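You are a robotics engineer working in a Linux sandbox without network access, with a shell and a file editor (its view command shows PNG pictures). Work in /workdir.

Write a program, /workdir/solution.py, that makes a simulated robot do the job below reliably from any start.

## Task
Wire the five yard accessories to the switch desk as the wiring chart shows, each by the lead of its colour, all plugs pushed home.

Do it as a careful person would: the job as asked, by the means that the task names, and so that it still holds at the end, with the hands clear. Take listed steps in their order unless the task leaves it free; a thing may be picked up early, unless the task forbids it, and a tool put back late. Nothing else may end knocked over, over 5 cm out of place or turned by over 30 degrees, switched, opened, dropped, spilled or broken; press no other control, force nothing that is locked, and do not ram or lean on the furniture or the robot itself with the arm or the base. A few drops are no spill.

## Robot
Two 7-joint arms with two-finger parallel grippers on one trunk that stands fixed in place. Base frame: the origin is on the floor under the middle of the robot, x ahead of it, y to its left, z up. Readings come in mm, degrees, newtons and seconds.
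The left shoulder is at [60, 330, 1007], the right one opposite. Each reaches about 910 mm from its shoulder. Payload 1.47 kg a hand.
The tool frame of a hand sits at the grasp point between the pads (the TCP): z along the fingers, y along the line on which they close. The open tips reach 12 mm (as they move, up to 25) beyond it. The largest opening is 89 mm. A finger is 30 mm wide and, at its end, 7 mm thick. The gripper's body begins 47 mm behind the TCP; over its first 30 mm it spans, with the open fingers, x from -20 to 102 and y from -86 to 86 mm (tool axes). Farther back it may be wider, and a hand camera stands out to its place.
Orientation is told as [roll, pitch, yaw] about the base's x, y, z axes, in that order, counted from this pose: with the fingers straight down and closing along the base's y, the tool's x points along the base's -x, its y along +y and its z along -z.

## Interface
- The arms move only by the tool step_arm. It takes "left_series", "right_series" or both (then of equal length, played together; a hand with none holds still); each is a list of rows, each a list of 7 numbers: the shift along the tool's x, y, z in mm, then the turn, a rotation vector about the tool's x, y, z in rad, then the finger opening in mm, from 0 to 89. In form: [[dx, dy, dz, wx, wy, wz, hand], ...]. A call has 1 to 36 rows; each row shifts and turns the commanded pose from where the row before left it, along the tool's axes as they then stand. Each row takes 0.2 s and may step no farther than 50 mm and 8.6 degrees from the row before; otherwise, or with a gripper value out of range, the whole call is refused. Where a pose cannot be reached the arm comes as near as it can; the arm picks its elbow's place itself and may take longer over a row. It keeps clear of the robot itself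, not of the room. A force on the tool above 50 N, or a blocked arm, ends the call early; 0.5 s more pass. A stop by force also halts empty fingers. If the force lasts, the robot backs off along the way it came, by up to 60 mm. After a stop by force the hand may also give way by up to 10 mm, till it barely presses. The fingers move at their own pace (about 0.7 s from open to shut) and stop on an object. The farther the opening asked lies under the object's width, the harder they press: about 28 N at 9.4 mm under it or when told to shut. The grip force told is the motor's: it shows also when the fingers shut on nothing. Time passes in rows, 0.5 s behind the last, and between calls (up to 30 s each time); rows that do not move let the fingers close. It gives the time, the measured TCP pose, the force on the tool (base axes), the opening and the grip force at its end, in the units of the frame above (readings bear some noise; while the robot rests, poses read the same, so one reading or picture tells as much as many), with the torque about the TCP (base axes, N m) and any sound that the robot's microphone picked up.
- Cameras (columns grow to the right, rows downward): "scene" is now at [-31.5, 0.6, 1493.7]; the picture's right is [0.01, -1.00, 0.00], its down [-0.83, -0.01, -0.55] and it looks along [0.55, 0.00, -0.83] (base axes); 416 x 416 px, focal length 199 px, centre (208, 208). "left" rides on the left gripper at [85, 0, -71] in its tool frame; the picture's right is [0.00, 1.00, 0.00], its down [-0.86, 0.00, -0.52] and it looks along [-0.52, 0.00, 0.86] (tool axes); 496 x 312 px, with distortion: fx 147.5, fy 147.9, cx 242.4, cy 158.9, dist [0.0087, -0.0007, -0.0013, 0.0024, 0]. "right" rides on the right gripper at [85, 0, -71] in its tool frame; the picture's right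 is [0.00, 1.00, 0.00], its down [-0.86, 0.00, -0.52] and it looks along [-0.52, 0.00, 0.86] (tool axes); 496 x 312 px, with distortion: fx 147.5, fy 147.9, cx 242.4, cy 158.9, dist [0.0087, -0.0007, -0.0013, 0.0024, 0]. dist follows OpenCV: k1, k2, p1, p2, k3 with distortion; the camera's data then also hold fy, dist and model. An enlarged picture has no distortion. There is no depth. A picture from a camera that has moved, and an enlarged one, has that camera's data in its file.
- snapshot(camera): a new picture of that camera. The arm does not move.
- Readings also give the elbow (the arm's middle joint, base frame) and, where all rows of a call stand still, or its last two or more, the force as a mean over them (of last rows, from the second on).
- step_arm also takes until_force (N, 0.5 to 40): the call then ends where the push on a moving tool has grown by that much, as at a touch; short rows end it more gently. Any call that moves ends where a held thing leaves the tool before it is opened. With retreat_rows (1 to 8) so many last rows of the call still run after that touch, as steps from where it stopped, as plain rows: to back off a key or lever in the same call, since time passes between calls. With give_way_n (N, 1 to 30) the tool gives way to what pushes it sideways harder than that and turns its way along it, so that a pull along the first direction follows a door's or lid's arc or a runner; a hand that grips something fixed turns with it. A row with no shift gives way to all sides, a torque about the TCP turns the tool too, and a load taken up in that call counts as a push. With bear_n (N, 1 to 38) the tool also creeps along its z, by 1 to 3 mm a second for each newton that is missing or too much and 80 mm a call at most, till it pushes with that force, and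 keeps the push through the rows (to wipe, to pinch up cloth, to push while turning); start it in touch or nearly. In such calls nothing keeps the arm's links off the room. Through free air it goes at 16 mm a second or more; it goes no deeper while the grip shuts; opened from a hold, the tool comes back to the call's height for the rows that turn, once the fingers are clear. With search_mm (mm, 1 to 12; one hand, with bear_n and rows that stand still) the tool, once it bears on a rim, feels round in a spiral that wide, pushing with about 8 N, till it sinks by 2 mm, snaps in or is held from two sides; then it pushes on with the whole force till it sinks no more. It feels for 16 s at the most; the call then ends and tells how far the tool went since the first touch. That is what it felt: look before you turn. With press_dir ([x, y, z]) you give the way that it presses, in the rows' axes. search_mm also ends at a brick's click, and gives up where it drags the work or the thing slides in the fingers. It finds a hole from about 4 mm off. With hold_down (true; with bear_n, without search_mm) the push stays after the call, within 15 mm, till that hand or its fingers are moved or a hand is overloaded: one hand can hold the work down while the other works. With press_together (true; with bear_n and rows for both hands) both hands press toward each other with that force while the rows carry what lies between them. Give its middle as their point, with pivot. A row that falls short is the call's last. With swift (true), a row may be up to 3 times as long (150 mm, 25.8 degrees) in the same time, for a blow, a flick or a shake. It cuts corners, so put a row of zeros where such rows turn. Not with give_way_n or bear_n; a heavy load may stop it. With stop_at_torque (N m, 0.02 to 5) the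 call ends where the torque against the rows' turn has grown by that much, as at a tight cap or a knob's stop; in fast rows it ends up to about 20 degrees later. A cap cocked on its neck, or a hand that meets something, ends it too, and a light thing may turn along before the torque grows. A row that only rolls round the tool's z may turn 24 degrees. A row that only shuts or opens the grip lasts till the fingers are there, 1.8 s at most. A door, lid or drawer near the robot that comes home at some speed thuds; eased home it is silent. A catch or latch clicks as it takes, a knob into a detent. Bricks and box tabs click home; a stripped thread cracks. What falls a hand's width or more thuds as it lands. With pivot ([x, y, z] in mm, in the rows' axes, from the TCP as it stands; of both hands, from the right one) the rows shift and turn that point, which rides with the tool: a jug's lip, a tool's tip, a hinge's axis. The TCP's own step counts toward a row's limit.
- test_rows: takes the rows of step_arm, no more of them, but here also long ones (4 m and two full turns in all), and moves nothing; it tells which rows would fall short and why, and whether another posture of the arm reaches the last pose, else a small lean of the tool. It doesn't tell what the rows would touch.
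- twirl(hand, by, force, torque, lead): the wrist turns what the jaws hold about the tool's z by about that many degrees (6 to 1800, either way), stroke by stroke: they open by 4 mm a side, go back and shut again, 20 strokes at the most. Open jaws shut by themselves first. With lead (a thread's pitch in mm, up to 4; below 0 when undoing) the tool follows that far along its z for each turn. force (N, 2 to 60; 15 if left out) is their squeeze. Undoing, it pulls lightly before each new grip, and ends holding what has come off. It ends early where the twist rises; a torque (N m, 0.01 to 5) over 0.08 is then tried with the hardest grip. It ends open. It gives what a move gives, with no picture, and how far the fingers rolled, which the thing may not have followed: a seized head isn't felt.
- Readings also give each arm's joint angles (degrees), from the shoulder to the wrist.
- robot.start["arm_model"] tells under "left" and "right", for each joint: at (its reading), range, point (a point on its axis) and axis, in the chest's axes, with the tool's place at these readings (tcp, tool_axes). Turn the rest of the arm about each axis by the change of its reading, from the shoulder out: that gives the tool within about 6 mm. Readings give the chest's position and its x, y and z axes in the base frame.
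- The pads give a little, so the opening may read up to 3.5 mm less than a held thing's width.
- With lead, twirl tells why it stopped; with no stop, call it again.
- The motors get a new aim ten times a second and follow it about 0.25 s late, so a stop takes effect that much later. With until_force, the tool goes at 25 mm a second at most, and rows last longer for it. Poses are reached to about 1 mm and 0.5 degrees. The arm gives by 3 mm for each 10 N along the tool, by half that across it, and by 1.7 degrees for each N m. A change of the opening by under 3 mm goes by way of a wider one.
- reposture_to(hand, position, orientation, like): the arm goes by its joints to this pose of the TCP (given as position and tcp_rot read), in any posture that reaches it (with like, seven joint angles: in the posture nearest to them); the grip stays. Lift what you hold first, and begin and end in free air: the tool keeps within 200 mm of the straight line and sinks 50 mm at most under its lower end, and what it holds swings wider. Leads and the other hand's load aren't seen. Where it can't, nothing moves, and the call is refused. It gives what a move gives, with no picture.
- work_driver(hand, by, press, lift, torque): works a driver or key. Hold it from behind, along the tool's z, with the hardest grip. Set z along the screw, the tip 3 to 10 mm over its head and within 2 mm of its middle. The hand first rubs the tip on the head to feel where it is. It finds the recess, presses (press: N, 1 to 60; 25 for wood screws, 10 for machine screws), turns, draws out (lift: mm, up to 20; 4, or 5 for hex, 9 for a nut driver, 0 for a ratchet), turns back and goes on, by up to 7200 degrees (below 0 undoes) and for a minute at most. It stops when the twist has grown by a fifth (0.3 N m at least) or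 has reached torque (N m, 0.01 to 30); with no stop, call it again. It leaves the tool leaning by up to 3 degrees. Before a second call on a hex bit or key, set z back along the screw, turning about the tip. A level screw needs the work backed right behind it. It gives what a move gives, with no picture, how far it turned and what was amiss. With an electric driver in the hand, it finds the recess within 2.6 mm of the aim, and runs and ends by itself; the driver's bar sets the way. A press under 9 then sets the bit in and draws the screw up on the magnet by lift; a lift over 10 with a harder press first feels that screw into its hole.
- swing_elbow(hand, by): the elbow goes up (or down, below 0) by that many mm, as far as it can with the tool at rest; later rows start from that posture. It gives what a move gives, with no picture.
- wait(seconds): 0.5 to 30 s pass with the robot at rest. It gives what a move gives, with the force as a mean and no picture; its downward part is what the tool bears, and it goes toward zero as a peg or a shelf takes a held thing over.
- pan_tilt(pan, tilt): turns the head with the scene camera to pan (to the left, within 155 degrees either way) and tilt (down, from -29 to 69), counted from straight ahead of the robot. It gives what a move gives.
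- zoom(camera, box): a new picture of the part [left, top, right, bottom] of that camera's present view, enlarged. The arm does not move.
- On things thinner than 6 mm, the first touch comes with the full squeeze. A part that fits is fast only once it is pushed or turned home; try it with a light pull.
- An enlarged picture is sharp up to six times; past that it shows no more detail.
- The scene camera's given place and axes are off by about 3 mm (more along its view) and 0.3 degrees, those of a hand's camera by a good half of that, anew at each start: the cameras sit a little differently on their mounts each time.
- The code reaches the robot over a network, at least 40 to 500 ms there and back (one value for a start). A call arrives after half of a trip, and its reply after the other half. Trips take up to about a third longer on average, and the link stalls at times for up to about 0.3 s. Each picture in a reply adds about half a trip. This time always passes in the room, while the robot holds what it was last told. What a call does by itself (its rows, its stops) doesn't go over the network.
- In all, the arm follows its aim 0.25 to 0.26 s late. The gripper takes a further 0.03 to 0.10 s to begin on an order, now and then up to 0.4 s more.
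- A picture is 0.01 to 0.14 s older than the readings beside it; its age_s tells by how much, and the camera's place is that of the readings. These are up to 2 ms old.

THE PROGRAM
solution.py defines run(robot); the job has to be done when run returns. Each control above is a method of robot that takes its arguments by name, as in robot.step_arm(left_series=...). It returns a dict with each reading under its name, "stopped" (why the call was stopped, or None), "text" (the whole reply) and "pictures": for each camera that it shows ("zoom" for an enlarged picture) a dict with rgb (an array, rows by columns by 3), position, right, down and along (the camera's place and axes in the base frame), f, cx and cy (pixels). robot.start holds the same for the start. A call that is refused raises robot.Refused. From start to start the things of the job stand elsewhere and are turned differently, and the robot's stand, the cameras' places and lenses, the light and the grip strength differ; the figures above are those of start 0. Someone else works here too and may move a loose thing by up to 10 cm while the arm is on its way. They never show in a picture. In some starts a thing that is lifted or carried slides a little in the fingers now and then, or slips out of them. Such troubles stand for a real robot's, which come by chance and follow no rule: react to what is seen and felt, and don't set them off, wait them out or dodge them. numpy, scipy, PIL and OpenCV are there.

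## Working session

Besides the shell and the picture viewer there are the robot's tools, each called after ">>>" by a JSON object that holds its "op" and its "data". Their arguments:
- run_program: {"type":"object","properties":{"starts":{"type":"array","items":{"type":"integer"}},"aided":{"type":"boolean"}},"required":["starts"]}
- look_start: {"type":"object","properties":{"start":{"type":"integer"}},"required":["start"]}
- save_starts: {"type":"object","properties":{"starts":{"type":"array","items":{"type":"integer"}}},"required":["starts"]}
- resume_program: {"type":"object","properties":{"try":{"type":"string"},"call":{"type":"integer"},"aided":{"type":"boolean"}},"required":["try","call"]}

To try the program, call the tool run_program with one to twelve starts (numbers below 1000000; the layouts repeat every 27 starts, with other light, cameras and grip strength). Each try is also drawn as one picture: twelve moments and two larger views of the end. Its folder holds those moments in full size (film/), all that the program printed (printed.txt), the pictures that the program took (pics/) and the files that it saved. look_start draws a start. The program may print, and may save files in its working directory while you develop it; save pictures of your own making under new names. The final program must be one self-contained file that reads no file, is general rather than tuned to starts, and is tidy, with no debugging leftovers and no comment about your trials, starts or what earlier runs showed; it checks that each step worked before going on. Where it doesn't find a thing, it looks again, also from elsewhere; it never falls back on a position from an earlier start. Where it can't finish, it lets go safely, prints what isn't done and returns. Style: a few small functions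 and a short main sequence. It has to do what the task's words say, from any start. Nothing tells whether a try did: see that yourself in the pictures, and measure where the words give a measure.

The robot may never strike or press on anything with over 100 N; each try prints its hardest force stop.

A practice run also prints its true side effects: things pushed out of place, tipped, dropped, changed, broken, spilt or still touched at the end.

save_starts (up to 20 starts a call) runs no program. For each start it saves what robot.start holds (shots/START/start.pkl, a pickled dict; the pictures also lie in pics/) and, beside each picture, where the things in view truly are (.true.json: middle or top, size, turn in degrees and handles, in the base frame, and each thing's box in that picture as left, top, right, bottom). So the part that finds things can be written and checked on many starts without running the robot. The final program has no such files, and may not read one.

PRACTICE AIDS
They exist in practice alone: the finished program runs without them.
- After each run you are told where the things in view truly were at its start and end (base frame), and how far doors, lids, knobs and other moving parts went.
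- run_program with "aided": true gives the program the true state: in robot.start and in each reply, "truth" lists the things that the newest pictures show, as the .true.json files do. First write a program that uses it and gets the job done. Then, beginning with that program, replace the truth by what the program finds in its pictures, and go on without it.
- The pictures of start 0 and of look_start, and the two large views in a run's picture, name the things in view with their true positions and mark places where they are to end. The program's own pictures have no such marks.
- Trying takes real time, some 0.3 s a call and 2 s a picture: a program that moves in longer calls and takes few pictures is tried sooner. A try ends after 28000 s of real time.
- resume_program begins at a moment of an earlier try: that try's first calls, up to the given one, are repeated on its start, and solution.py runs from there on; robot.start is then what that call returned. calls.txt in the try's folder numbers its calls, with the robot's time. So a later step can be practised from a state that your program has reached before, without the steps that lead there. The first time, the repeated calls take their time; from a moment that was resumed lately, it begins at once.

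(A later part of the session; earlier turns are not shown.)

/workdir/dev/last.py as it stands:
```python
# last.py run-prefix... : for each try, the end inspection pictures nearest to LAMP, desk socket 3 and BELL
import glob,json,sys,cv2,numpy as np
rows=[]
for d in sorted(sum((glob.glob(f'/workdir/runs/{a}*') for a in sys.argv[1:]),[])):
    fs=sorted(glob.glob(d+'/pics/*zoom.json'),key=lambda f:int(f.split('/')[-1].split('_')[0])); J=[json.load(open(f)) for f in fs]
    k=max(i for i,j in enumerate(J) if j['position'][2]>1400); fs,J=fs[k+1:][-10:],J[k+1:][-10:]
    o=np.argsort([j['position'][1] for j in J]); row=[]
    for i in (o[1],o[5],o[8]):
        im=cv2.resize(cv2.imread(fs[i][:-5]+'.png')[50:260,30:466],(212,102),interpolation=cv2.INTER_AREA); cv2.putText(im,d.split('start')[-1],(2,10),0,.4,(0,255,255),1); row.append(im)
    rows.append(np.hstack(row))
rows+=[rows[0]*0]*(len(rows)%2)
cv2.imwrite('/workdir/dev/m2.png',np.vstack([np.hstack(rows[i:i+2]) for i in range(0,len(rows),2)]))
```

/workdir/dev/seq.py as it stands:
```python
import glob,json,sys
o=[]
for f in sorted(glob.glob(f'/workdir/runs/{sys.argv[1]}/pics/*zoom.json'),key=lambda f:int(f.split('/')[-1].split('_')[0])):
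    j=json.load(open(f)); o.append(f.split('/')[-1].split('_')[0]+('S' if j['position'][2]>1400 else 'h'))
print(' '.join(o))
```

View /workdir/dev/m2.png

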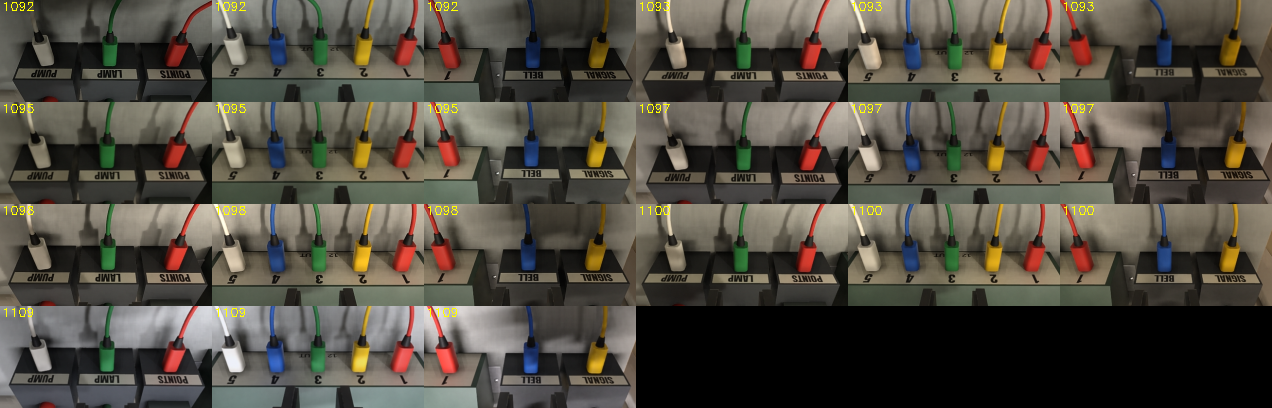

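>>> {"op": "run_program", "data": {"starts": [1101,1102,1103,1104,1106,1107,1108]}}

```text
start 1101: the program ran to its end; ended at 649 s after 375 calls; force stops 0; side effects: none; picture: runs/053_start1101/film.png
truly, at the start (base frame, mm): red lead middle [577.0, -86.0, 743.0]; red plug middle [591.0, 26.0, 746.0], turned 160.0 degrees; red plug middle [640.0, 8.0, 746.0], turned 160.0 degrees; yellow lead middle [460.0, 78.0, 743.0]; yellow plug middle [465.0, 192.0, 746.0], turned 165.0 degrees; yellow plug middle [514.0, 178.0, 746.0], turned 160.0 degrees; green lead middle [654.0, -142.0, 743.0]; green plug middle [703.0, -39.0, 746.0], turned 141.0 degrees; green plug middle [743.0, -72.0, 746.0], turned 141.0 degrees; blue lead middle [496.0, 32.0, 743.0]; blue plug middle [535.0, 138.0, 747.0], turned 149.0 degrees; blue plug middle [579.0, 110.0, 746.0], turned 146.0 degrees; white lead middle [344.0, 193.0, 743.0]; white plug middle [385.0, 299.0, 746.0], turned 145.0 degrees; white plug middle [428.0, 269.0, 746.0], turned 145.0 degrees; door lever middle [361.0, 589.0, 1021.0], turned to -0.0 degrees (shut 0.0, open 40.0)
truly, at the end (base frame, mm): red lead middle [549.0, 91.0, 754.0]; red plug middle [535.0, 239.0, 768.0], turned 135.0 degrees; red plug middle [696.0, 78.0, 768.0], turned 135.0 degrees; yellow lead middle [427.0, 201.0, 753.0]; yellow plug middle [439.0, 335.0, 768.0], turned 135.0 degrees; yellow plug middle [562.0, 212.0, 768.0], turned 135.0 degrees; green lead middle [594.0, 42.0, 754.0]; green plug middle [588.0, 185.0, 768.0], turned 135.0 degrees; blue lead middle [478.0, 154.0, 752.0]; blue plug middle [481.0, 293.0, 768.0], turned 135.0 degrees; blue plug middle [615.0, 159.0, 768.0], turned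 135.0 degrees; white lead middle [641.0, -9.0, 753.0]; white plug middle [642.0, 132.0, 768.0], turned 135.0 degrees; white plug middle [781.0, -7.0, 768.0], turned 135.0 degrees; door lever middle [361.0, 589.0, 1021.0], turned to -0.0 degrees (shut 0.0, open 40.0); door middle [157.0, 793.0, 999.0], turned to 0.0 degrees (shut 0.0, open 100.0)
truly, parts that move: door lever turns from 0 (shut) to 40 (open) degrees: -0 at the start, -0 to -0 on the way, -0 at the end; door turns from 0 (shut) to 100 (open) degrees: 0 at the start, 0 to 0 on the way, 0 at the end
All five leads are wired and pushed home.

start 1102: the program ran to its end; ended at 672 s after 389 calls; force stops 0; side effects: none; picture: runs/053_start1102/film.png
truly, at the start (base frame, mm): red lead middle [573.0, -143.0, 743.0]; red plug middle [577.0, -29.0, 746.0], turned 165.0 degrees; red plug middle [627.0, -43.0, 746.0], turned 165.0 degrees; yellow lead middle [426.0, 102.0, 743.0]; yellow plug middle [513.0, 178.0, 747.0], turned 118.0 degrees; yellow plug middle [536.0, 131.0, 746.0], turned 123.0 degrees; green lead middle [739.0, -207.0, 743.0]; green plug middle [775.0, -99.0, 746.0], turned 148.0 degrees; green plug middle [819.0, -126.0, 746.0], turned 148.0 degrees; blue lead middle [489.0, -42.0, 743.0]; blue plug middle [505.0, 71.0, 746.0], turned 158.0 degrees; blue plug middle [554.0, 51.0, 746.0], turned 158.0 degrees; white lead middle [399.0, 118.0, 743.0]; white plug middle [426.0, 227.0, 746.0], turned 155.0 degrees; white plug middle [474.0, 206.0, 746.0], turned 154.0 degrees; door lever middle [361.0, 519.0, 1021.0], turned to -0.0 degrees (shut 0.0, open 40.0)
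truly, at the end (base frame, mm): red lead middle [549.0, 20.0, 754.0]; red plug middle [535.0, 168.0, 768.0], turned 135.0 degrees; red plug middle [696.0, 7.0, 768.0], turned 135.0 degrees; yellow lead middle [426.0, 131.0, 752.0]; yellow plug middle [439.0, 265.0, 768.0], turned 135.0 degrees; yellow plug middle [562.0, 142.0, 768.0], turned 135.0 degrees; green lead middle [594.0, -30.0, 754.0]; green plug middle [588.0, 115.0, 768.0], turned 135.0 degrees; blue lead middle [476.0, 84.0, 753.0]; blue plug middle [481.0, 222.0, 768.0], turned 135.0 degrees; blue plug middle [615.0, 88.0, 768.0], turned 135.0 degrees; white lead middle [642.0, -80.0, 756.0]; white plug middle [781.0, -78.0, 768.0], turned -44.0 degrees; white plug middle [642.0, 61.0, 768.0], turned -44.0 degrees; door lever middle [361.0, 519.0, 1021.0], turned to -0.0 degrees (shut 0.0, open 40.0); door middle [157.0, 723.0, 999.0], turned to 0.0 degrees (shut 0.0, open 100.0)
truly, parts that move: door lever turns from 0 (shut) to 40 (open) degrees: -0 at the start, -0 to -0 on the way, -0 at the end; door turns from 0 (shut) to 100 (open) degrees: 0 at the start, 0 to 0 on the way, 0 at the end
All five leads are wired and pushed home.

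start 1103: the program ran to its end; ended at 570 s after 324 calls; force stops 0; side effects: none; picture: runs/053_start1103/film.png
truly, at the start (base frame, mm): red lead middle [471.0, -46.0, 743.0]; red plug middle [572.0, 7.0, 746.0], turned 105.0 degrees; red plug middle [585.0, -44.0, 746.0], turned 105.0 degrees; yellow lead middle [397.0, 44.0, 743.0]; yellow plug middle [436.0, 151.0, 746.0], turned 147.0 degrees; yellow plug middle [479.0, 122.0, 746.0], turned 147.0 degrees; green lead middle [625.0, -110.0, 743.0]; green plug middle [712.0, -37.0, 746.0], turned 117.0 degrees; green plug middle [736.0, -83.0, 746.0], turned 117.0 degrees; blue lead middle [461.0, 75.0, 743.0]; blue plug middle [522.0, 167.0, 746.0], turned 134.0 degrees; blue plug middle [559.0, 130.0, 746.0], turned 134.0 degrees; white lead middle [322.0, 123.0, 743.0]; white plug middle [371.0, 226.0, 746.0], turned 141.0 degrees; white plug middle [411.0, 194.0, 746.0], turned 141.0 degrees; door lever middle [326.0, 554.0, 1021.0], turned to -0.0 degrees (shut 0.0, open 40.0)
truly, at the end (base frame, mm): red lead middle [513.0, 56.0, 753.0]; red plug middle [499.0, 204.0, 768.0], turned 135.0 degrees; red plug middle [661.0, 43.0, 768.0], turned 135.0 degrees; yellow lead middle [391.0, 167.0, 752.0]; yellow plug middle [403.0, 300.0, 768.0], turned 135.0 degrees; yellow plug middle [526.0, 177.0, 768.0], turned 135.0 degrees; green lead middle [558.0, 7.0, 754.0]; green plug middle [553.0, 150.0, 768.0], turned 135.0 degrees; green plug middle [703.0, 0.0, 768.0], turned 135.0 degrees; blue lead middle [441.0, 121.0, 753.0]; blue plug middle [446.0, 258.0, 768.0], turned 135.0 degrees; blue plug middle [580.0, 123.0, 768.0], turned 135.0 degrees; white lead middle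 [605.0, -44.0, 753.0]; white plug middle [607.0, 96.0, 768.0], turned 135.0 degrees; white plug middle [745.0, -42.0, 768.0], turned 135.0 degrees; door lever middle [326.0, 554.0, 1021.0], turned to -0.0 degrees (shut 0.0, open 40.0)
truly, parts that move: door lever turns from 0 (shut) to 40 (open) degrees: -0 at the start, -0 to -0 on the way, -0 at the end
All five leads are wired and pushed home.

start 1104: the program ran to its end; ended at 569 s after 341 calls; force stops 0; side effects: none; picture: runs/053_start1104/film.png
truly, at the start (base frame, mm): red lead middle [544.0, -37.0, 743.0]; red plug middle [615.0, 51.0, 746.0], turned 128.0 degrees; red plug middle [647.0, 10.0, 746.0], turned 128.0 degrees; yellow lead middle [406.0, 99.0, 744.0]; yellow plug middle [449.0, 204.0, 746.0], turned 138.0 degrees; yellow plug middle [492.0, 173.0, 746.0], turned 144.0 degrees; green lead middle [618.0, -106.0, 743.0]; green plug middle [693.0, -20.0, 746.0], turned 126.0 degrees; green plug middle [723.0, -63.0, 746.0], turned 126.0 degrees; blue lead middle [412.0, 68.0, 744.0]; blue plug middle [518.0, 108.0, 747.0], turned 98.0 degrees; blue plug middle [526.0, 57.0, 746.0], turned 100.0 degrees; white lead middle [272.0, 167.0, 743.0]; white plug middle [357.0, 243.0, 746.0], turned 119.0 degrees; white plug middle [382.0, 198.0, 746.0], turned 119.0 degrees; door lever middle [326.0, 554.0, 1021.0], turned to -0.0 degrees (shut 0.0, open 40.0)
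truly, at the end (base frame, mm): red lead middle [513.0, 56.0, 754.0]; red plug middle [499.0, 204.0, 768.0], turned 135.0 degrees; red plug middle [661.0, 43.0, 768.0], turned 135.0 degrees; yellow lead middle [408.0, 155.0, 753.0]; yellow plug middle [403.0, 300.0, 768.0], turned 135.0 degrees; yellow plug middle [526.0, 177.0, 768.0], turned 135.0 degrees; green lead middle [558.0, 7.0, 754.0]; green plug middle [553.0, 150.0, 768.0], turned 135.0 degrees; green plug middle [703.0, 0.0, 768.0], turned 135.0 degrees; blue lead middle [434.0, 130.0, 753.0]; blue plug middle [446.0, 257.0, 768.0], turned 135.0 degrees; blue plug middle [580.0, 123.0, 768.0], turned 135.0 degrees; white lead middle [605.0, -43.0, 753.0]; white plug middle [607.0, 96.0, 768.0], turned 135.0 degrees; white plug middle [746.0, -42.0, 768.0], turned 135.0 degrees; door lever middle [326.0, 554.0, 1021.0], turned to -0.0 degrees (shut 0.0, open 40.0)
truly, parts that move: door lever turns from 0 (shut) to 40 (open) degrees: -0 at the start, -0 to -0 on the way, -0 at the end
All five leads are wired and pushed home.

start 1106: the program ran to its end; ended at 773 s after 404 calls; force stops 0; side effects: none; picture: runs/053_start1106/film.png
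truly, at the start (base frame, mm): red lead middle [570.0, -122.0, 743.0]; red plug middle [605.0, -14.0, 746.0], turned 149.0 degrees; red plug middle [649.0, -41.0, 746.0], turned 149.0 degrees; yellow lead middle [374.0, 42.0, 743.0]; yellow plug middle [452.0, 125.0, 746.0], turned 123.0 degrees; yellow plug middle [481.0, 81.0, 746.0], turned 123.0 degrees; green lead middle [656.0, -207.0, 743.0]; green plug middle [716.0, -110.0, 746.0], turned 135.0 degrees; green plug middle [752.0, -147.0, 746.0], turned 135.0 degrees; blue lead middle [484.0, 36.0, 743.0]; blue plug middle [585.0, 93.0, 746.0], turned 100.0 degrees; blue plug middle [594.0, 42.0, 746.0], turned 100.0 degrees; white lead middle [397.0, 118.0, 743.0]; white plug middle [402.0, 231.0, 746.0], turned 164.0 degrees; white plug middle [453.0, 218.0, 746.0], turned 164.0 degrees; door lever middle [361.0, 519.0, 1021.0], turned to -0.0 degrees (shut 0.0, open 40.0)
truly, at the end (base frame, mm): red lead middle [548.0, 21.0, 754.0]; red plug middle [535.0, 168.0, 768.0], turned 135.0 degrees; red plug middle [696.0, 7.0, 768.0], turned 135.0 degrees; yellow lead middle [428.0, 130.0, 752.0]; yellow plug middle [439.0, 265.0, 768.0], turned 135.0 degrees; yellow plug middle [562.0, 142.0, 768.0], turned 135.0 degrees; green lead middle [593.0, -29.0, 753.0]; green plug middle [588.0, 115.0, 768.0], turned 135.0 degrees; green plug middle [738.0, -35.0, 768.0], turned 135.0 degrees; blue lead middle [479.0, 81.0, 753.0]; blue plug middle [481.0, 222.0, 768.0], turned 135.0 degrees; blue plug middle [615.0, 88.0, 768.0], turned 135.0 degrees; white lead middle [640.0, -79.0, 754.0]; white plug middle [642.0, 61.0, 768.0], turned 135.0 degrees; white plug middle [781.0, -78.0, 768.0], turned 135.0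 degrees; door lever middle [361.0, 519.0, 1021.0], turned to -0.0 degrees (shut 0.0, open 40.0)
truly, parts that move: door lever turns from 0 (shut) to 40 (open) degrees: -0 at the start, -0 to -0 on the way, -0 at the end
Trying again: the right arm was stopped: stopped in row 10 (right hand): the held thing left the tool; the commanded pose is now the measured one.
All five leads are wired and pushed home.

start 1107: the program ran to its end; ended at 603 s after 355 calls; force stops 0; side effects: none; picture: runs/053_start1107/film.png
truly, at the start (base frame, mm): red lead middle [537.0, -117.0, 743.0]; red plug middle [598.0, -21.0, 746.0], turned 134.0 degrees; red plug middle [634.0, -58.0, 746.0], turned 134.0 degrees; yellow lead middle [384.0, 41.0, 743.0]; yellow plug middle [463.0, 123.0, 746.0], turned 123.0 degrees; yellow plug middle [491.0, 79.0, 746.0], turned 123.0 degrees; green lead middle [617.0, -238.0, 743.0]; green plug middle [649.0, -129.0, 746.0], turned 151.0 degrees; green plug middle [694.0, -155.0, 746.0], turned 151.0 degrees; blue lead middle [527.0, -4.0, 743.0]; blue plug middle [611.0, 73.0, 746.0], turned 119.0 degrees; blue plug middle [636.0, 27.0, 746.0], turned 119.0 degrees; white lead middle [321.0, 93.0, 743.0]; white plug middle [369.0, 197.0, 746.0], turned 142.0 degrees; white plug middle [410.0, 165.0, 746.0], turned 142.0 degrees; door lever middle [361.0, 519.0, 1021.0], turned to -0.0 degrees (shut 0.0, open 40.0)
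truly, at the end (base frame, mm): red lead middle [549.0, 20.0, 753.0]; red plug middle [535.0, 168.0, 768.0], turned 135.0 degrees; red plug middle [696.0, 7.0, 768.0], turned 135.0 degrees; yellow lead middle [428.0, 130.0, 752.0]; yellow plug middle [439.0, 265.0, 768.0], turned 135.0 degrees; yellow plug middle [562.0, 142.0, 768.0], turned 135.0 degrees; green lead middle [593.0, -29.0, 753.0]; green plug middle [588.0, 115.0, 768.0], turned 135.0 degrees; green plug middle [738.0, -35.0, 768.0], turned 135.0 degrees; blue lead middle [476.0, 84.0, 753.0]; blue plug middle [481.0, 222.0, 768.0], turned 135.0 degrees; blue plug middle [615.0, 88.0, 768.0], turned 135.0 degrees; white lead middle [641.0, -79.0, 753.0]; white plug middle [642.0, 61.0, 768.0], turned 135.0 degrees; white plug middle [781.0, -78.0, 768.0], turned 135.0 degrees; door lever middle [361.0, 519.0, 1021.0], turned to -0.0 degrees (shut 0.0, open 40.0)
truly, parts that move: door lever turns from 0 (shut) to 40 (open) degrees: -0 at the start, -0 to -0 on the way, -0 at the end
All five leads are wired and pushed home.

start 1108: the program ran to its end; ended at 775 s after 367 calls; force stops 0; side effects: none; picture: runs/053_start1108/film.png
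truly, at the start (base frame, mm): red lead middle [564.0, -95.0, 743.0]; red plug middle [641.0, -12.0, 747.0], turned 126.0 degrees; red plug middle [670.0, -55.0, 746.0], turned 125.0 degrees; yellow lead middle [395.0, -5.0, 743.0]; yellow plug middle [448.0, 95.0, 746.0], turned 139.0 degrees; yellow plug middle [487.0, 61.0, 746.0], turned 139.0 degrees; green lead middle [567.0, -198.0, 743.0]; green plug middle [658.0, -130.0, 746.0], turned 114.0 degrees; green plug middle [679.0, -177.0, 746.0], turned 114.0 degrees; blue lead middle [546.0, -66.0, 743.0]; blue plug middle [541.0, 41.0, 746.0], turned 159.0 degrees; blue plug middle [601.0, 42.0, 746.0], turned 167.0 degrees; white lead middle [417.0, 105.0, 743.0]; white plug middle [479.0, 178.0, 746.0], turned 151.0 degrees; white plug middle [525.0, 153.0, 746.0], turned 151.0 degrees; door lever middle [361.0, 519.0, 1021.0], turned to -0.0 degrees (shut 0.0, open 40.0)
truly, at the end (base frame, mm): red lead middle [549.0, 20.0, 752.0]; red plug middle [535.0, 168.0, 767.0], turned 135.0 degrees; red plug middle [696.0, 7.0, 768.0], turned 135.0 degrees; yellow lead middle [428.0, 130.0, 751.0]; yellow plug middle [439.0, 265.0, 768.0], turned 135.0 degrees; yellow plug middle [562.0, 142.0, 768.0], turned 135.0 degrees; green lead middle [593.0, -29.0, 754.0]; green plug middle [588.0, 115.0, 768.0], turned 135.0 degrees; green plug middle [738.0, -35.0, 768.0], turned 135.0 degrees; blue lead middle [477.0, 83.0, 753.0]; blue plug middle [481.0, 222.0, 768.0], turned 135.0 degrees; blue plug middle [615.0, 88.0, 768.0], turned 135.0 degrees; white lead middle [635.0, -66.0, 755.0]; white plug middle [642.0, 61.0, 768.0], turned 135.0 degrees; white plug middle [781.0, -78.0, 768.0], turned 135.0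 degrees; door lever middle [361.0, 519.0, 1021.0], turned to -0.0 degrees (shut 0.0, open 40.0)
truly, parts that move: door lever turns from 0 (shut) to 40 (open) degrees: -0 at the start, -0 to -0 on the way, -0 at the end
All five leads are wired and pushed home.
```

```bash
cd /workdir && python3 dev/last.py 053; python3 dev/seq.py 053_start1106; cat dev/pm.py; awk '{print}' runs/053_start1106/calls.txt | sed -n 40,120p | tr '\n' ';'
```

```text
012h 017h 022h 030h 036h 042h 044S 046S 047S 048S 049S 050S 055h 061h 081S 082S 087h 105h 109S 110S 115h 131h 134S 135S 140h 157h 160S 161S 166h 182h 186S 187S 192h 207h 210S 211S 216h 231h 235S 236S 245h 261h 265S 266S 277h 293h 297S 298S 307h 322h 326S 327S 349h 351h 361S 362S 366h 370h 374h 378h 397h 399h 414h 420h 422h 424h 426h 429h 431h 436h 438h 445h 447h
import sys,cv2,numpy as np,pickle
# usage: pm.py cols scale files(pkl or png)...
cols=int(sys.argv[1]); sc=float(sys.argv[2]); fs=sys.argv[3:]
ims=[pickle.load(open(f,'rb'))['rgb'][:,:,::-1] if f.endswith('pkl') else cv2.imread(f) for f in fs]; H=max(i.shape[0] for i in ims); W=max(i.shape[1] for i in ims)
out=np.zeros((H*((len(ims)+cols-1)//cols),W*cols,3),np.uint8)
for k,(i,f) in enumerate(zip(ims,fs)):
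    i=i.copy(); cv2.putText(i,f.split('start')[-1].split('tmp/')[-1][:-4],(3,14),0,.5,(0,255,255),1)
    out[k//cols*H:k//cols*H+i.shape[0],k%cols*W:k%cols*W+i.shape[1]]=i
cv2.imwrite('/workdir/dev/m.png',cv2.resize(out,None,fx=sc,fy=sc,interpolation=cv2.INTER_AREA if sc<1 else cv2.INTER_CUBIC))
40 72.5 s zoom;41 82.5 s zoom;42 85.0 s test_rows;43 89.0 s step_arm;44 89.2 s zoom;45 92.6 s step_arm;46 93.7 s test_rows;47 97.1 s step_arm;48 99.2 s step_arm;49 99.5 s zoom;50 101.3 s step_arm;51 103.5 s step_arm;52 105.1 s step_arm;53 106.5 s step_arm;54 107.9 s step_arm;55 112.0 s step_arm;56 119.6 s step_arm;57 121.4 s wait;58 128.6 s step_arm;59 130.0 s step_arm;60 131.6 s step_arm;61 133.1 s step_arm;62 135.9 s step_arm;63 138.3 s reposture_to;64 138.6 s zoom;65 139.1 s zoom;66 148.1 s test_rows;67 151.7 s step_arm;68 153.8 s step_arm;69 154.1 s zoom;70 158.2 s step_arm;71 159.9 s step_arm;72 161.3 s step_arm;73 162.4 s step_arm;74 164.2 s step_arm;75 166.7 s step_arm;76 168.1 s step_arm;77 169.1 s step_arm;78 170.0 s step_arm;79 173.4 s step_arm;80 175.9 s step_arm;81 177.3 s step_arm;82 178.9 s step_arm;83 180.0 s step_arm;84 180.3 s zoom;85 182.0 s step_arm;86 185.7 s step_arm;87 186.0 s zoom;88 186.4 s zoom;89 194.9 s test_rows;90 198.3 s step_arm;91 199.7 s step_arm;92 200.0 s zoom;93 204.3 s step_arm;94 205.3 s step_arm;95 206.7 s step_arm;96 207.7 s step_arm;97 209.1 s step_arm;98 211.7 s step_arm;99 213.2 s step_arm;100 214.2 s step_arm;101 217.6 s step_arm;102 219.5 s step_arm;103 220.9 s step_arm;104 222.6 s step_arm;105 223.6 s step_arm;106 223.9 s zoom;107 225.6 s step_arm;108 228.4 s step_arm;109 228.7 s zoom;110 229.1 s zoom;111 236.8 s test_rows;112 241.6 s step_arm;113 243.7 s step_arm;114 244.0 s zoom;115 248.2 s step_arm;116 249.1 s step_arm;117 250.5 s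 step_arm;118 251.5 s step_arm;119 252.9 s step_arm;120 255.9 s step_arm;
```

View /workdir/dev/m2.png

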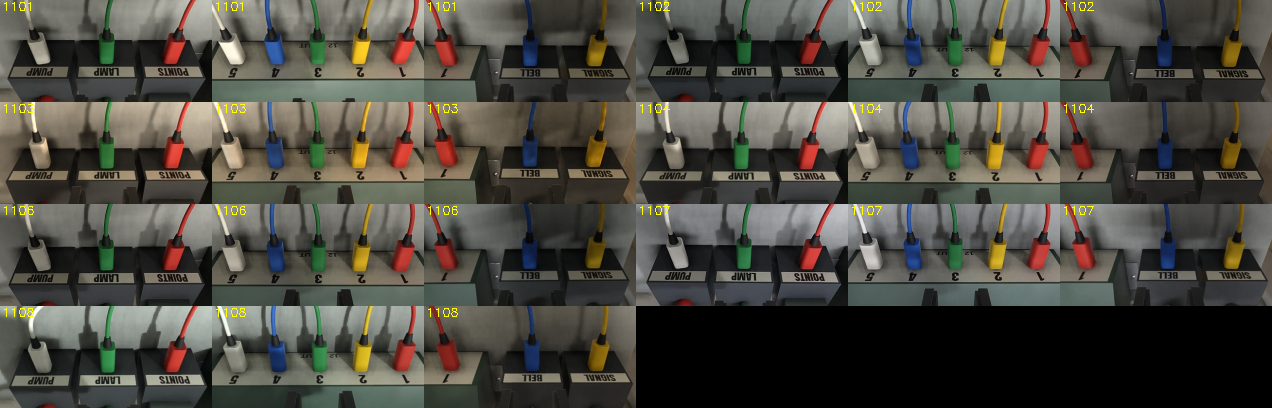

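```bash
cd /workdir/runs/053_start1106/pics && ls | grep -E "^(32[67]|349|35[0-9]|36[12]|374|378|397|399)_.*png" | tr '\n' ' '; cd /workdir; P=runs/053_start1106/pics; python3 dev/pm.py 3 0.9 $P/327_zoom.png $P/349_zoom.png $P/351_zoom.png $P/362_zoom.png $P/397_zoom.png $P/399_zoom.png
```

```text
326_zoom.png 327_zoom.png 349_zoom.png 351_zoom.png 361_zoom.png 362_zoom.png 374_zoom.png 378_zoom.png 397_zoom.png 399_zoom.png 
```

View /workdir/dev/m.png

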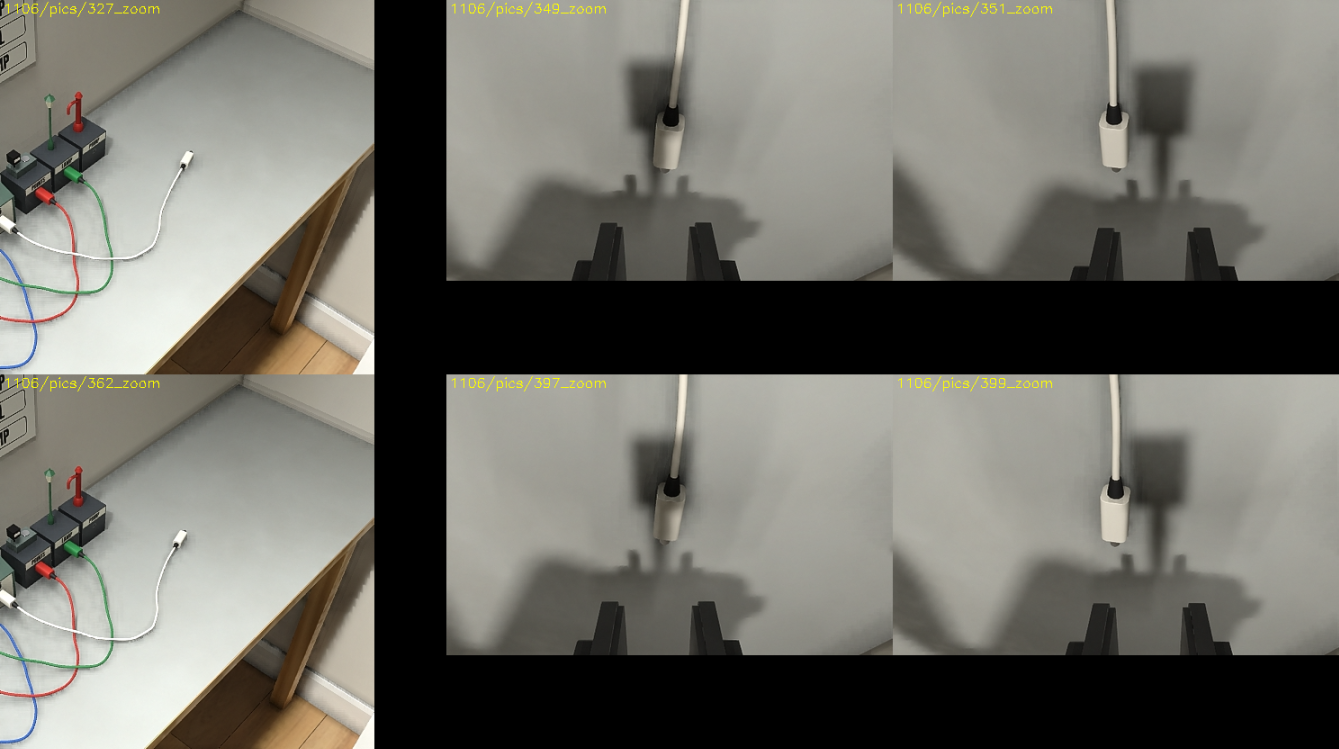

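>>> {"op": "run_program", "data": {"starts": [1110,1111,1118,1121,1123,1132,1153]}}

```text
start 1110: the program ran to its end; ended at 594 s after 332 calls; force stops 0; side effects: none; picture: runs/054_start1110/film.png
truly, at the start (base frame, mm): red lead middle [520.0, 51.0, 743.0]; red plug middle [620.0, 105.0, 746.0], turned 105.0 degrees; red plug middle [634.0, 55.0, 746.0], turned 109.0 degrees; yellow lead middle [370.0, 134.0, 743.0]; yellow plug middle [406.0, 241.0, 746.0], turned 148.0 degrees; yellow plug middle [451.0, 214.0, 746.0], turned 148.0 degrees; green lead middle [620.0, -30.0, 743.0]; green plug middle [708.0, 43.0, 746.0], turned 116.0 degrees; green plug middle [731.0, -4.0, 746.0], turned 116.0 degrees; blue lead middle [508.0, 65.0, 744.0]; blue plug middle [547.0, 173.0, 746.0], turned 144.0 degrees; blue plug middle [589.0, 143.0, 747.0], turned 145.0 degrees; white lead middle [294.0, 248.0, 743.0]; white plug middle [368.0, 335.0, 746.0], turned 127.0 degrees; white plug middle [399.0, 294.0, 746.0], turned 127.0 degrees; door lever middle [326.0, 625.0, 1021.0], turned to -0.0 degrees (shut 0.0, open 40.0)
truly, at the end (base frame, mm): red lead middle [511.0, 135.0, 754.0]; red plug middle [499.0, 275.0, 768.0], turned 135.0 degrees; red plug middle [661.0, 113.0, 768.0], turned 135.0 degrees; yellow lead middle [392.0, 237.0, 751.0]; yellow plug middle [403.0, 371.0, 768.0], turned 135.0 degrees; yellow plug middle [526.0, 248.0, 768.0], turned 135.0 degrees; green lead middle [558.0, 77.0, 754.0]; green plug middle [553.0, 221.0, 768.0], turned 135.0 degrees; blue lead middle [447.0, 202.0, 753.0]; blue plug middle [446.0, 328.0, 768.0], turned 135.0 degrees; blue plug middle [580.0, 194.0, 768.0], turned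 135.0 degrees; white lead middle [605.0, 27.0, 753.0]; white plug middle [607.0, 167.0, 768.0], turned 135.0 degrees; white plug middle [745.0, 28.0, 768.0], turned 135.0 degrees; door lever middle [326.0, 625.0, 1021.0], turned to -0.0 degrees (shut 0.0, open 40.0); door middle [122.0, 829.0, 999.0], turned to 0.0 degrees (shut 0.0, open 100.0)
truly, parts that move: door lever turns from 0 (shut) to 40 (open) degrees: -0 at the start, -0 to -0 on the way, -0 at the end; door turns from 0 (shut) to 100 (open) degrees: 0 at the start, 0 to 0 on the way, 0 at the end
All five leads are wired and pushed home.

start 1111: the program ran to its end; ended at 653 s after 342 calls; force stops 0; side effects: none; picture: runs/054_start1111/film.png
truly, at the start (base frame, mm): red lead middle [578.0, -82.0, 743.0]; red plug middle [635.0, 17.0, 746.0], turned 137.0 degrees; red plug middle [673.0, -19.0, 746.0], turned 137.0 degrees; yellow lead middle [454.0, 73.0, 743.0]; yellow plug middle [493.0, 180.0, 746.0], turned 147.0 degrees; yellow plug middle [535.0, 151.0, 746.0], turned 148.0 degrees; green lead middle [644.0, -203.0, 743.0]; green plug middle [717.0, -116.0, 746.0], turned 127.0 degrees; green plug middle [749.0, -157.0, 746.0], turned 127.0 degrees; blue lead middle [469.0, -15.0, 743.0]; blue plug middle [530.0, 84.0, 746.0], turned 137.0 degrees; blue plug middle [563.0, 46.0, 746.0], turned 130.0 degrees; white lead middle [340.0, 101.0, 743.0]; white plug middle [391.0, 203.0, 746.0], turned 140.0 degrees; white plug middle [431.0, 170.0, 746.0], turned 140.0 degrees; door lever middle [361.0, 519.0, 1021.0], turned to -0.0 degrees (shut 0.0, open 40.0)
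truly, at the end (base frame, mm): red lead middle [549.0, 20.0, 754.0]; red plug middle [535.0, 168.0, 768.0], turned 135.0 degrees; red plug middle [696.0, 7.0, 768.0], turned 135.0 degrees; yellow lead middle [427.0, 131.0, 752.0]; yellow plug middle [439.0, 265.0, 768.0], turned 135.0 degrees; yellow plug middle [562.0, 142.0, 768.0], turned 135.0 degrees; green lead middle [594.0, -29.0, 754.0]; green plug middle [589.0, 115.0, 768.0], turned 135.0 degrees; green plug middle [738.0, -35.0, 768.0], turned 135.0 degrees; blue lead middle [476.0, 84.0, 753.0]; blue plug middle [481.0, 222.0, 768.0], turned 135.0 degrees; blue plug middle [615.0, 88.0, 768.0], turned 135.0 degrees; white lead middle [641.0, -80.0, 753.0]; white plug middle [642.0, 61.0, 768.0], turned 135.0 degrees; white plug middle [781.0, -78.0, 768.0], turned 136.0 degrees; door lever middle [361.0, 519.0, 1021.0], turned to -0.0 degrees (shut 0.0, open 40.0)
truly, parts that move: door lever turns from 0 (shut) to 40 (open) degrees: -0 at the start, -0 to -0 on the way, -0 at the end
All five leads are wired and pushed home.

start 1118: the program ran to its end; ended at 574 s after 330 calls; force stops 0; side effects: none; picture: runs/054_start1118/film.png
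truly, at the start (base frame, mm): red lead middle [517.0, -142.0, 743.0]; red plug middle [582.0, -49.0, 746.0], turned 132.0 degrees; red plug middle [616.0, -88.0, 747.0], turned 132.0 degrees; yellow lead middle [414.0, 33.0, 743.0]; yellow plug middle [450.0, 142.0, 746.0], turned 149.0 degrees; yellow plug middle [494.0, 114.0, 746.0], turned 149.0 degrees; green lead middle [628.0, -96.0, 743.0]; green plug middle [686.0, 2.0, 746.0], turned 136.0 degrees; green plug middle [724.0, -34.0, 746.0], turned 136.0 degrees; blue lead middle [493.0, -54.0, 743.0]; blue plug middle [519.0, 57.0, 746.0], turned 154.0 degrees; blue plug middle [566.0, 34.0, 746.0], turned 154.0 degrees; white lead middle [388.0, 127.0, 743.0]; white plug middle [437.0, 224.0, 746.0], turned 149.0 degrees; white plug middle [482.0, 197.0, 746.0], turned 149.0 degrees; door lever middle [361.0, 519.0, 1021.0], turned to -0.0 degrees (shut 0.0, open 40.0)
truly, at the end (base frame, mm): red lead middle [547.0, 21.0, 755.0]; red plug middle [535.0, 168.0, 768.0], turned 135.0 degrees; red plug middle [696.0, 7.0, 768.0], turned 135.0 degrees; yellow lead middle [428.0, 130.0, 752.0]; yellow plug middle [439.0, 265.0, 768.0], turned 135.0 degrees; yellow plug middle [562.0, 142.0, 768.0], turned 135.0 degrees; green lead middle [595.0, -30.0, 753.0]; green plug middle [588.0, 115.0, 768.0], turned 135.0 degrees; green plug middle [738.0, -35.0, 768.0], turned 135.0 degrees; blue lead middle [477.0, 83.0, 753.0]; blue plug middle [481.0, 222.0, 768.0], turned 135.0 degrees; blue plug middle [615.0, 88.0, 768.0], turned 135.0 degrees; white lead middle [636.0, -73.0, 753.0]; white plug middle [642.0, 61.0, 768.0], turned 135.0 degrees; white plug middle [781.0, -78.0, 768.0], turned 136.0 degrees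; door lever middle [361.0, 519.0, 1021.0], turned to -0.0 degrees (shut 0.0, open 40.0)
truly, parts that move: door lever turns from 0 (shut) to 40 (open) degrees: -0 at the start, -0 to -0 on the way, -0 at the end
All five leads are wired and pushed home.

start 1121: the program ran to its end; ended at 1174 s after 490 calls; force stops 0; side effects: none; picture: runs/054_start1121/film.png
truly, at the start (base frame, mm): red lead middle [276.0, -294.0, 743.0]; red plug middle [381.0, -332.0, 746.0], turned 62.0 degrees; red plug middle [358.0, -375.0, 746.0], turned 56.0 degrees; yellow lead middle [305.0, -139.0, 743.0]; yellow plug middle [419.0, -138.0, 746.0], turned 78.0 degrees; yellow plug middle [407.0, -189.0, 746.0], turned 77.0 degrees; green lead middle [339.0, -511.0, 743.0]; green plug middle [453.0, -505.0, 746.0], turned 80.0 degrees; green plug middle [444.0, -556.0, 746.0], turned 80.0 degrees; blue lead middle [317.0, -240.0, 744.0]; blue plug middle [431.0, -231.0, 746.0], turned 83.0 degrees; blue plug middle [423.0, -283.0, 746.0], turned 79.0 degrees; white lead middle [292.0, -128.0, 745.0]; white plug middle [370.0, -44.0, 746.0], turned 126.0 degrees; white plug middle [397.0, -86.0, 747.0], turned 124.0 degrees; door lever middle [622.0, 212.0, 1021.0], turned to -0.0 degrees (shut 0.0, open 40.0)
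truly, at the end (base frame, mm): red lead middle [402.0, -273.0, 753.0]; red plug middle [497.0, -159.0, 767.0], turned 90.0 degrees; red plug middle [497.0, -387.0, 768.0], turned 90.0 degrees; yellow lead middle [394.0, -111.0, 752.0]; yellow plug middle [497.0, -23.0, 768.0], turned 90.0 degrees; yellow plug middle [497.0, -197.0, 768.0], turned 90.0 degrees; green lead middle [400.0, -340.0, 753.0]; green plug middle [497.0, -235.0, 768.0], turned 90.0 degrees; green plug middle [497.0, -447.0, 768.0], turned 90.0 degrees; blue lead middle [396.0, -178.0, 753.0]; blue plug middle [497.0, -83.0, 768.0], turned 90.0 degrees; blue plug middle [497.0, -273.0, 768.0], turned 90.0 degrees; white lead middle [397.0, -410.0, 753.0]; white plug middle [497.0, -311.0, 768.0], turned 90.0 degrees; white plug middle [497.0, -507.0, 768.0], turned 90.0 degrees
truly, parts that move: door lever turns from 0 (shut) to 40 (open) degrees: -0 at the start, -0 to -0 on the way, -0 at the end
All five leads are wired and pushed home.

start 1123: the program ran to its end; ended at 634 s after 349 calls; force stops 0; side effects: none; picture: runs/054_start1123/film.png
truly, at the start (base frame, mm): red lead middle [584.0, -1.0, 745.0]; red plug middle [627.0, 103.0, 746.0], turned 138.0 degrees; red plug middle [671.0, 74.0, 747.0], turned 142.0 degrees; yellow lead middle [405.0, 229.0, 743.0]; yellow plug middle [473.0, 320.0, 746.0], turned 130.0 degrees; yellow plug middle [506.0, 280.0, 746.0], turned 130.0 degrees; green lead middle [606.0, -9.0, 743.0]; green plug middle [705.0, 47.0, 746.0], turned 106.0 degrees; green plug middle [720.0, -3.0, 746.0], turned 106.0 degrees; blue lead middle [537.0, 97.0, 743.0]; blue plug middle [560.0, 209.0, 746.0], turned 155.0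 degrees; blue plug middle [607.0, 187.0, 746.0], turned 155.0 degrees; white lead middle [336.0, 283.0, 743.0]; white plug middle [387.0, 385.0, 746.0], turned 140.0 degrees; white plug middle [427.0, 351.0, 746.0], turned 140.0 degrees; door lever middle [361.0, 660.0, 1021.0], turned to -0.0 degrees (shut 0.0, open 40.0)
truly, at the end (base frame, mm): red lead middle [573.0, 182.0, 762.0]; red plug middle [535.0, 310.0, 768.0], turned 135.0 degrees; red plug middle [696.0, 149.0, 768.0], turned 135.0 degrees; yellow lead middle [428.0, 271.0, 753.0]; yellow plug middle [439.0, 406.0, 768.0], turned 135.0 degrees; yellow plug middle [562.0, 283.0, 768.0], turned 135.0 degrees; green lead middle [604.0, 142.0, 762.0]; green plug middle [589.0, 256.0, 768.0], turned 135.0 degrees; green plug middle [738.0, 106.0, 768.0], turned 134.0 degrees; blue lead middle [476.0, 226.0, 752.0]; blue plug middle [481.0, 364.0, 768.0], turned 135.0 degrees; blue plug middle [615.0, 229.0, 768.0], turned 135.0 degrees; white lead middle [642.0, 61.0, 756.0]; white plug middle [642.0, 202.0, 768.0], turned 135.0 degrees; white plug middle [781.0, 64.0, 768.0], turned 135.0 degrees; door lever middle [361.0, 660.0, 1021.0], turned to -0.0 degrees (shut 0.0, open 40.0)
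truly, parts that move: door lever turns from 0 (shut) to 40 (open) degrees: -0 at the start, -0 to -0 on the way, -0 at the end
All five leads are wired and pushed home.

start 1132: the program ran to its end; ended at 1511 s after 702 calls; force stops 0; side effects: none; picture: runs/054_start1132/film.png
truly, at the start (base frame, mm): red lead middle [502.0, -118.0, 744.0]; red plug middle [581.0, -43.0, 746.0], turned 122.0 degrees; red plug middle [612.0, -82.0, 746.0], turned 122.0 degrees; yellow lead middle [367.0, 40.0, 743.0]; yellow plug middle [447.0, 121.0, 746.0], turned 122.0 degrees; yellow plug middle [475.0, 77.0, 746.0], turned 122.0 degrees; green lead middle [710.0, -178.0, 743.0]; green plug middle [734.0, -67.0, 746.0], turned 155.0 degrees; green plug middle [781.0, -90.0, 746.0], turned 155.0 degrees; blue lead middle [488.0, -44.0, 744.0]; blue plug middle [551.0, 51.0, 746.0], turned 136.0 degrees; blue plug middle [586.0, 15.0, 746.0], turned 125.0 degrees; white lead middle [274.0, 131.0, 742.0]; white plug middle [363.0, 201.0, 746.0], turned 115.0 degrees; white plug middle [385.0, 154.0, 746.0], turned 115.0 degrees; door lever middle [361.0, 519.0, 1021.0], turned to -0.0 degrees (shut 0.0, open 40.0)
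truly, at the end (base frame, mm): red lead middle [549.0, 33.0, 761.0]; red plug middle [535.0, 168.0, 768.0], turned -80.0 degrees; red plug middle [696.0, 7.0, 768.0], turned 38.0 degrees; yellow lead middle [428.0, 130.0, 753.0]; yellow plug middle [439.0, 265.0, 768.0], turned 135.0 degrees; yellow plug middle [562.0, 142.0, 768.0], turned 135.0 degrees; green lead middle [594.0, -29.0, 754.0]; green plug middle [589.0, 115.0, 768.0], turned 135.0 degrees; blue lead middle [479.0, 81.0, 753.0]; blue plug middle [481.0, 222.0, 768.0], turned 135.0 degrees; blue plug middle [615.0, 88.0, 768.0], turned 135.0 degrees; white lead middle [640.0, -75.0, 759.0]; white plug middle [642.0, 61.0, 768.0], turned 136.0 degrees; white plug middle [781.0, -78.0, 768.0], turned 136.0 degrees; door lever middle [361.0, 519.0, 1021.0], turned to -0.0 degrees (shut 0.0, open 40.0); door middle [157.0, 723.0, 999.0], turned to 0.0 degrees (shut 0.0, open 100.0)
truly, parts that move: door lever turns from 0 (shut) to 40 (open) degrees: -0 at the start, -0 to -0 on the way, -0 at the end; door turns from 0 (shut) to 100 (open) degrees: 0 at the start, 0 to 0 on the way, 0 at the end
Trying again: the left arm was stopped: stopped in row 3 (left hand): the arm was blocked (forearm on something outside); the commanded pose is now the measured one.
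Trying again: the left arm was stopped: stopped in row 3 (left hand): the arm was blocked; the commanded pose is now the measured one.
All five leads are wired and pushed home.

start 1153: the program ran to its end; ended at 757 s after 377 calls; force stops 0; side effects: none; picture: runs/054_start1153/film.png
truly, at the start (base frame, mm): red lead middle [578.0, -65.0, 743.0]; red plug middle [631.0, 36.0, 746.0], turned 139.0 degrees; red plug middle [670.0, 1.0, 746.0], turned 139.0 degrees; yellow lead middle [370.0, 34.0, 743.0]; yellow plug middle [448.0, 118.0, 746.0], turned 124.0 degrees; yellow plug middle [477.0, 74.0, 746.0], turned 125.0 degrees; green lead middle [580.0, -219.0, 742.0]; green plug middle [644.0, -125.0, 746.0], turned 132.0 degrees; green plug middle [679.0, -163.0, 746.0], turned 132.0 degrees; blue lead middle [477.0, -60.0, 743.0]; blue plug middle [524.0, 44.0, 746.0], turned 143.0 degrees; blue plug middle [565.0, 13.0, 746.0], turned 143.0 degrees; white lead middle [338.0, 39.0, 743.0]; white plug middle [354.0, 153.0, 746.0], turned 158.0 degrees; white plug middle [402.0, 133.0, 747.0], turned 158.0 degrees; door lever middle [361.0, 519.0, 1021.0], turned to -0.0 degrees (shut 0.0, open 40.0)
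truly, at the end (base frame, mm): red lead middle [548.0, 21.0, 754.0]; red plug middle [535.0, 168.0, 768.0], turned 135.0 degrees; red plug middle [696.0, 7.0, 768.0], turned 135.0 degrees; yellow lead middle [428.0, 129.0, 753.0]; yellow plug middle [439.0, 265.0, 768.0], turned 135.0 degrees; yellow plug middle [562.0, 142.0, 768.0], turned 135.0 degrees; green lead middle [593.0, -28.0, 754.0]; green plug middle [588.0, 115.0, 768.0], turned 135.0 degrees; green plug middle [738.0, -35.0, 768.0], turned 135.0 degrees; blue lead middle [477.0, 83.0, 754.0]; blue plug middle [481.0, 222.0, 768.0], turned 135.0 degrees; blue plug middle [615.0, 88.0, 768.0], turned 135.0 degrees; white lead middle [641.0, -80.0, 752.0]; white plug middle [642.0, 61.0, 767.0], turned 135.0 degrees; white plug middle [781.0, -78.0, 768.0], turned 135.0 degrees; door lever middle [361.0, 519.0, 1021.0], turned to -0.0 degrees (shut 0.0, open 40.0)
truly, parts that move: door lever turns from 0 (shut) to 40 (open) degrees: -0 at the start, -0 to -0 on the way, -0 at the end
All five leads are wired and pushed home.
```

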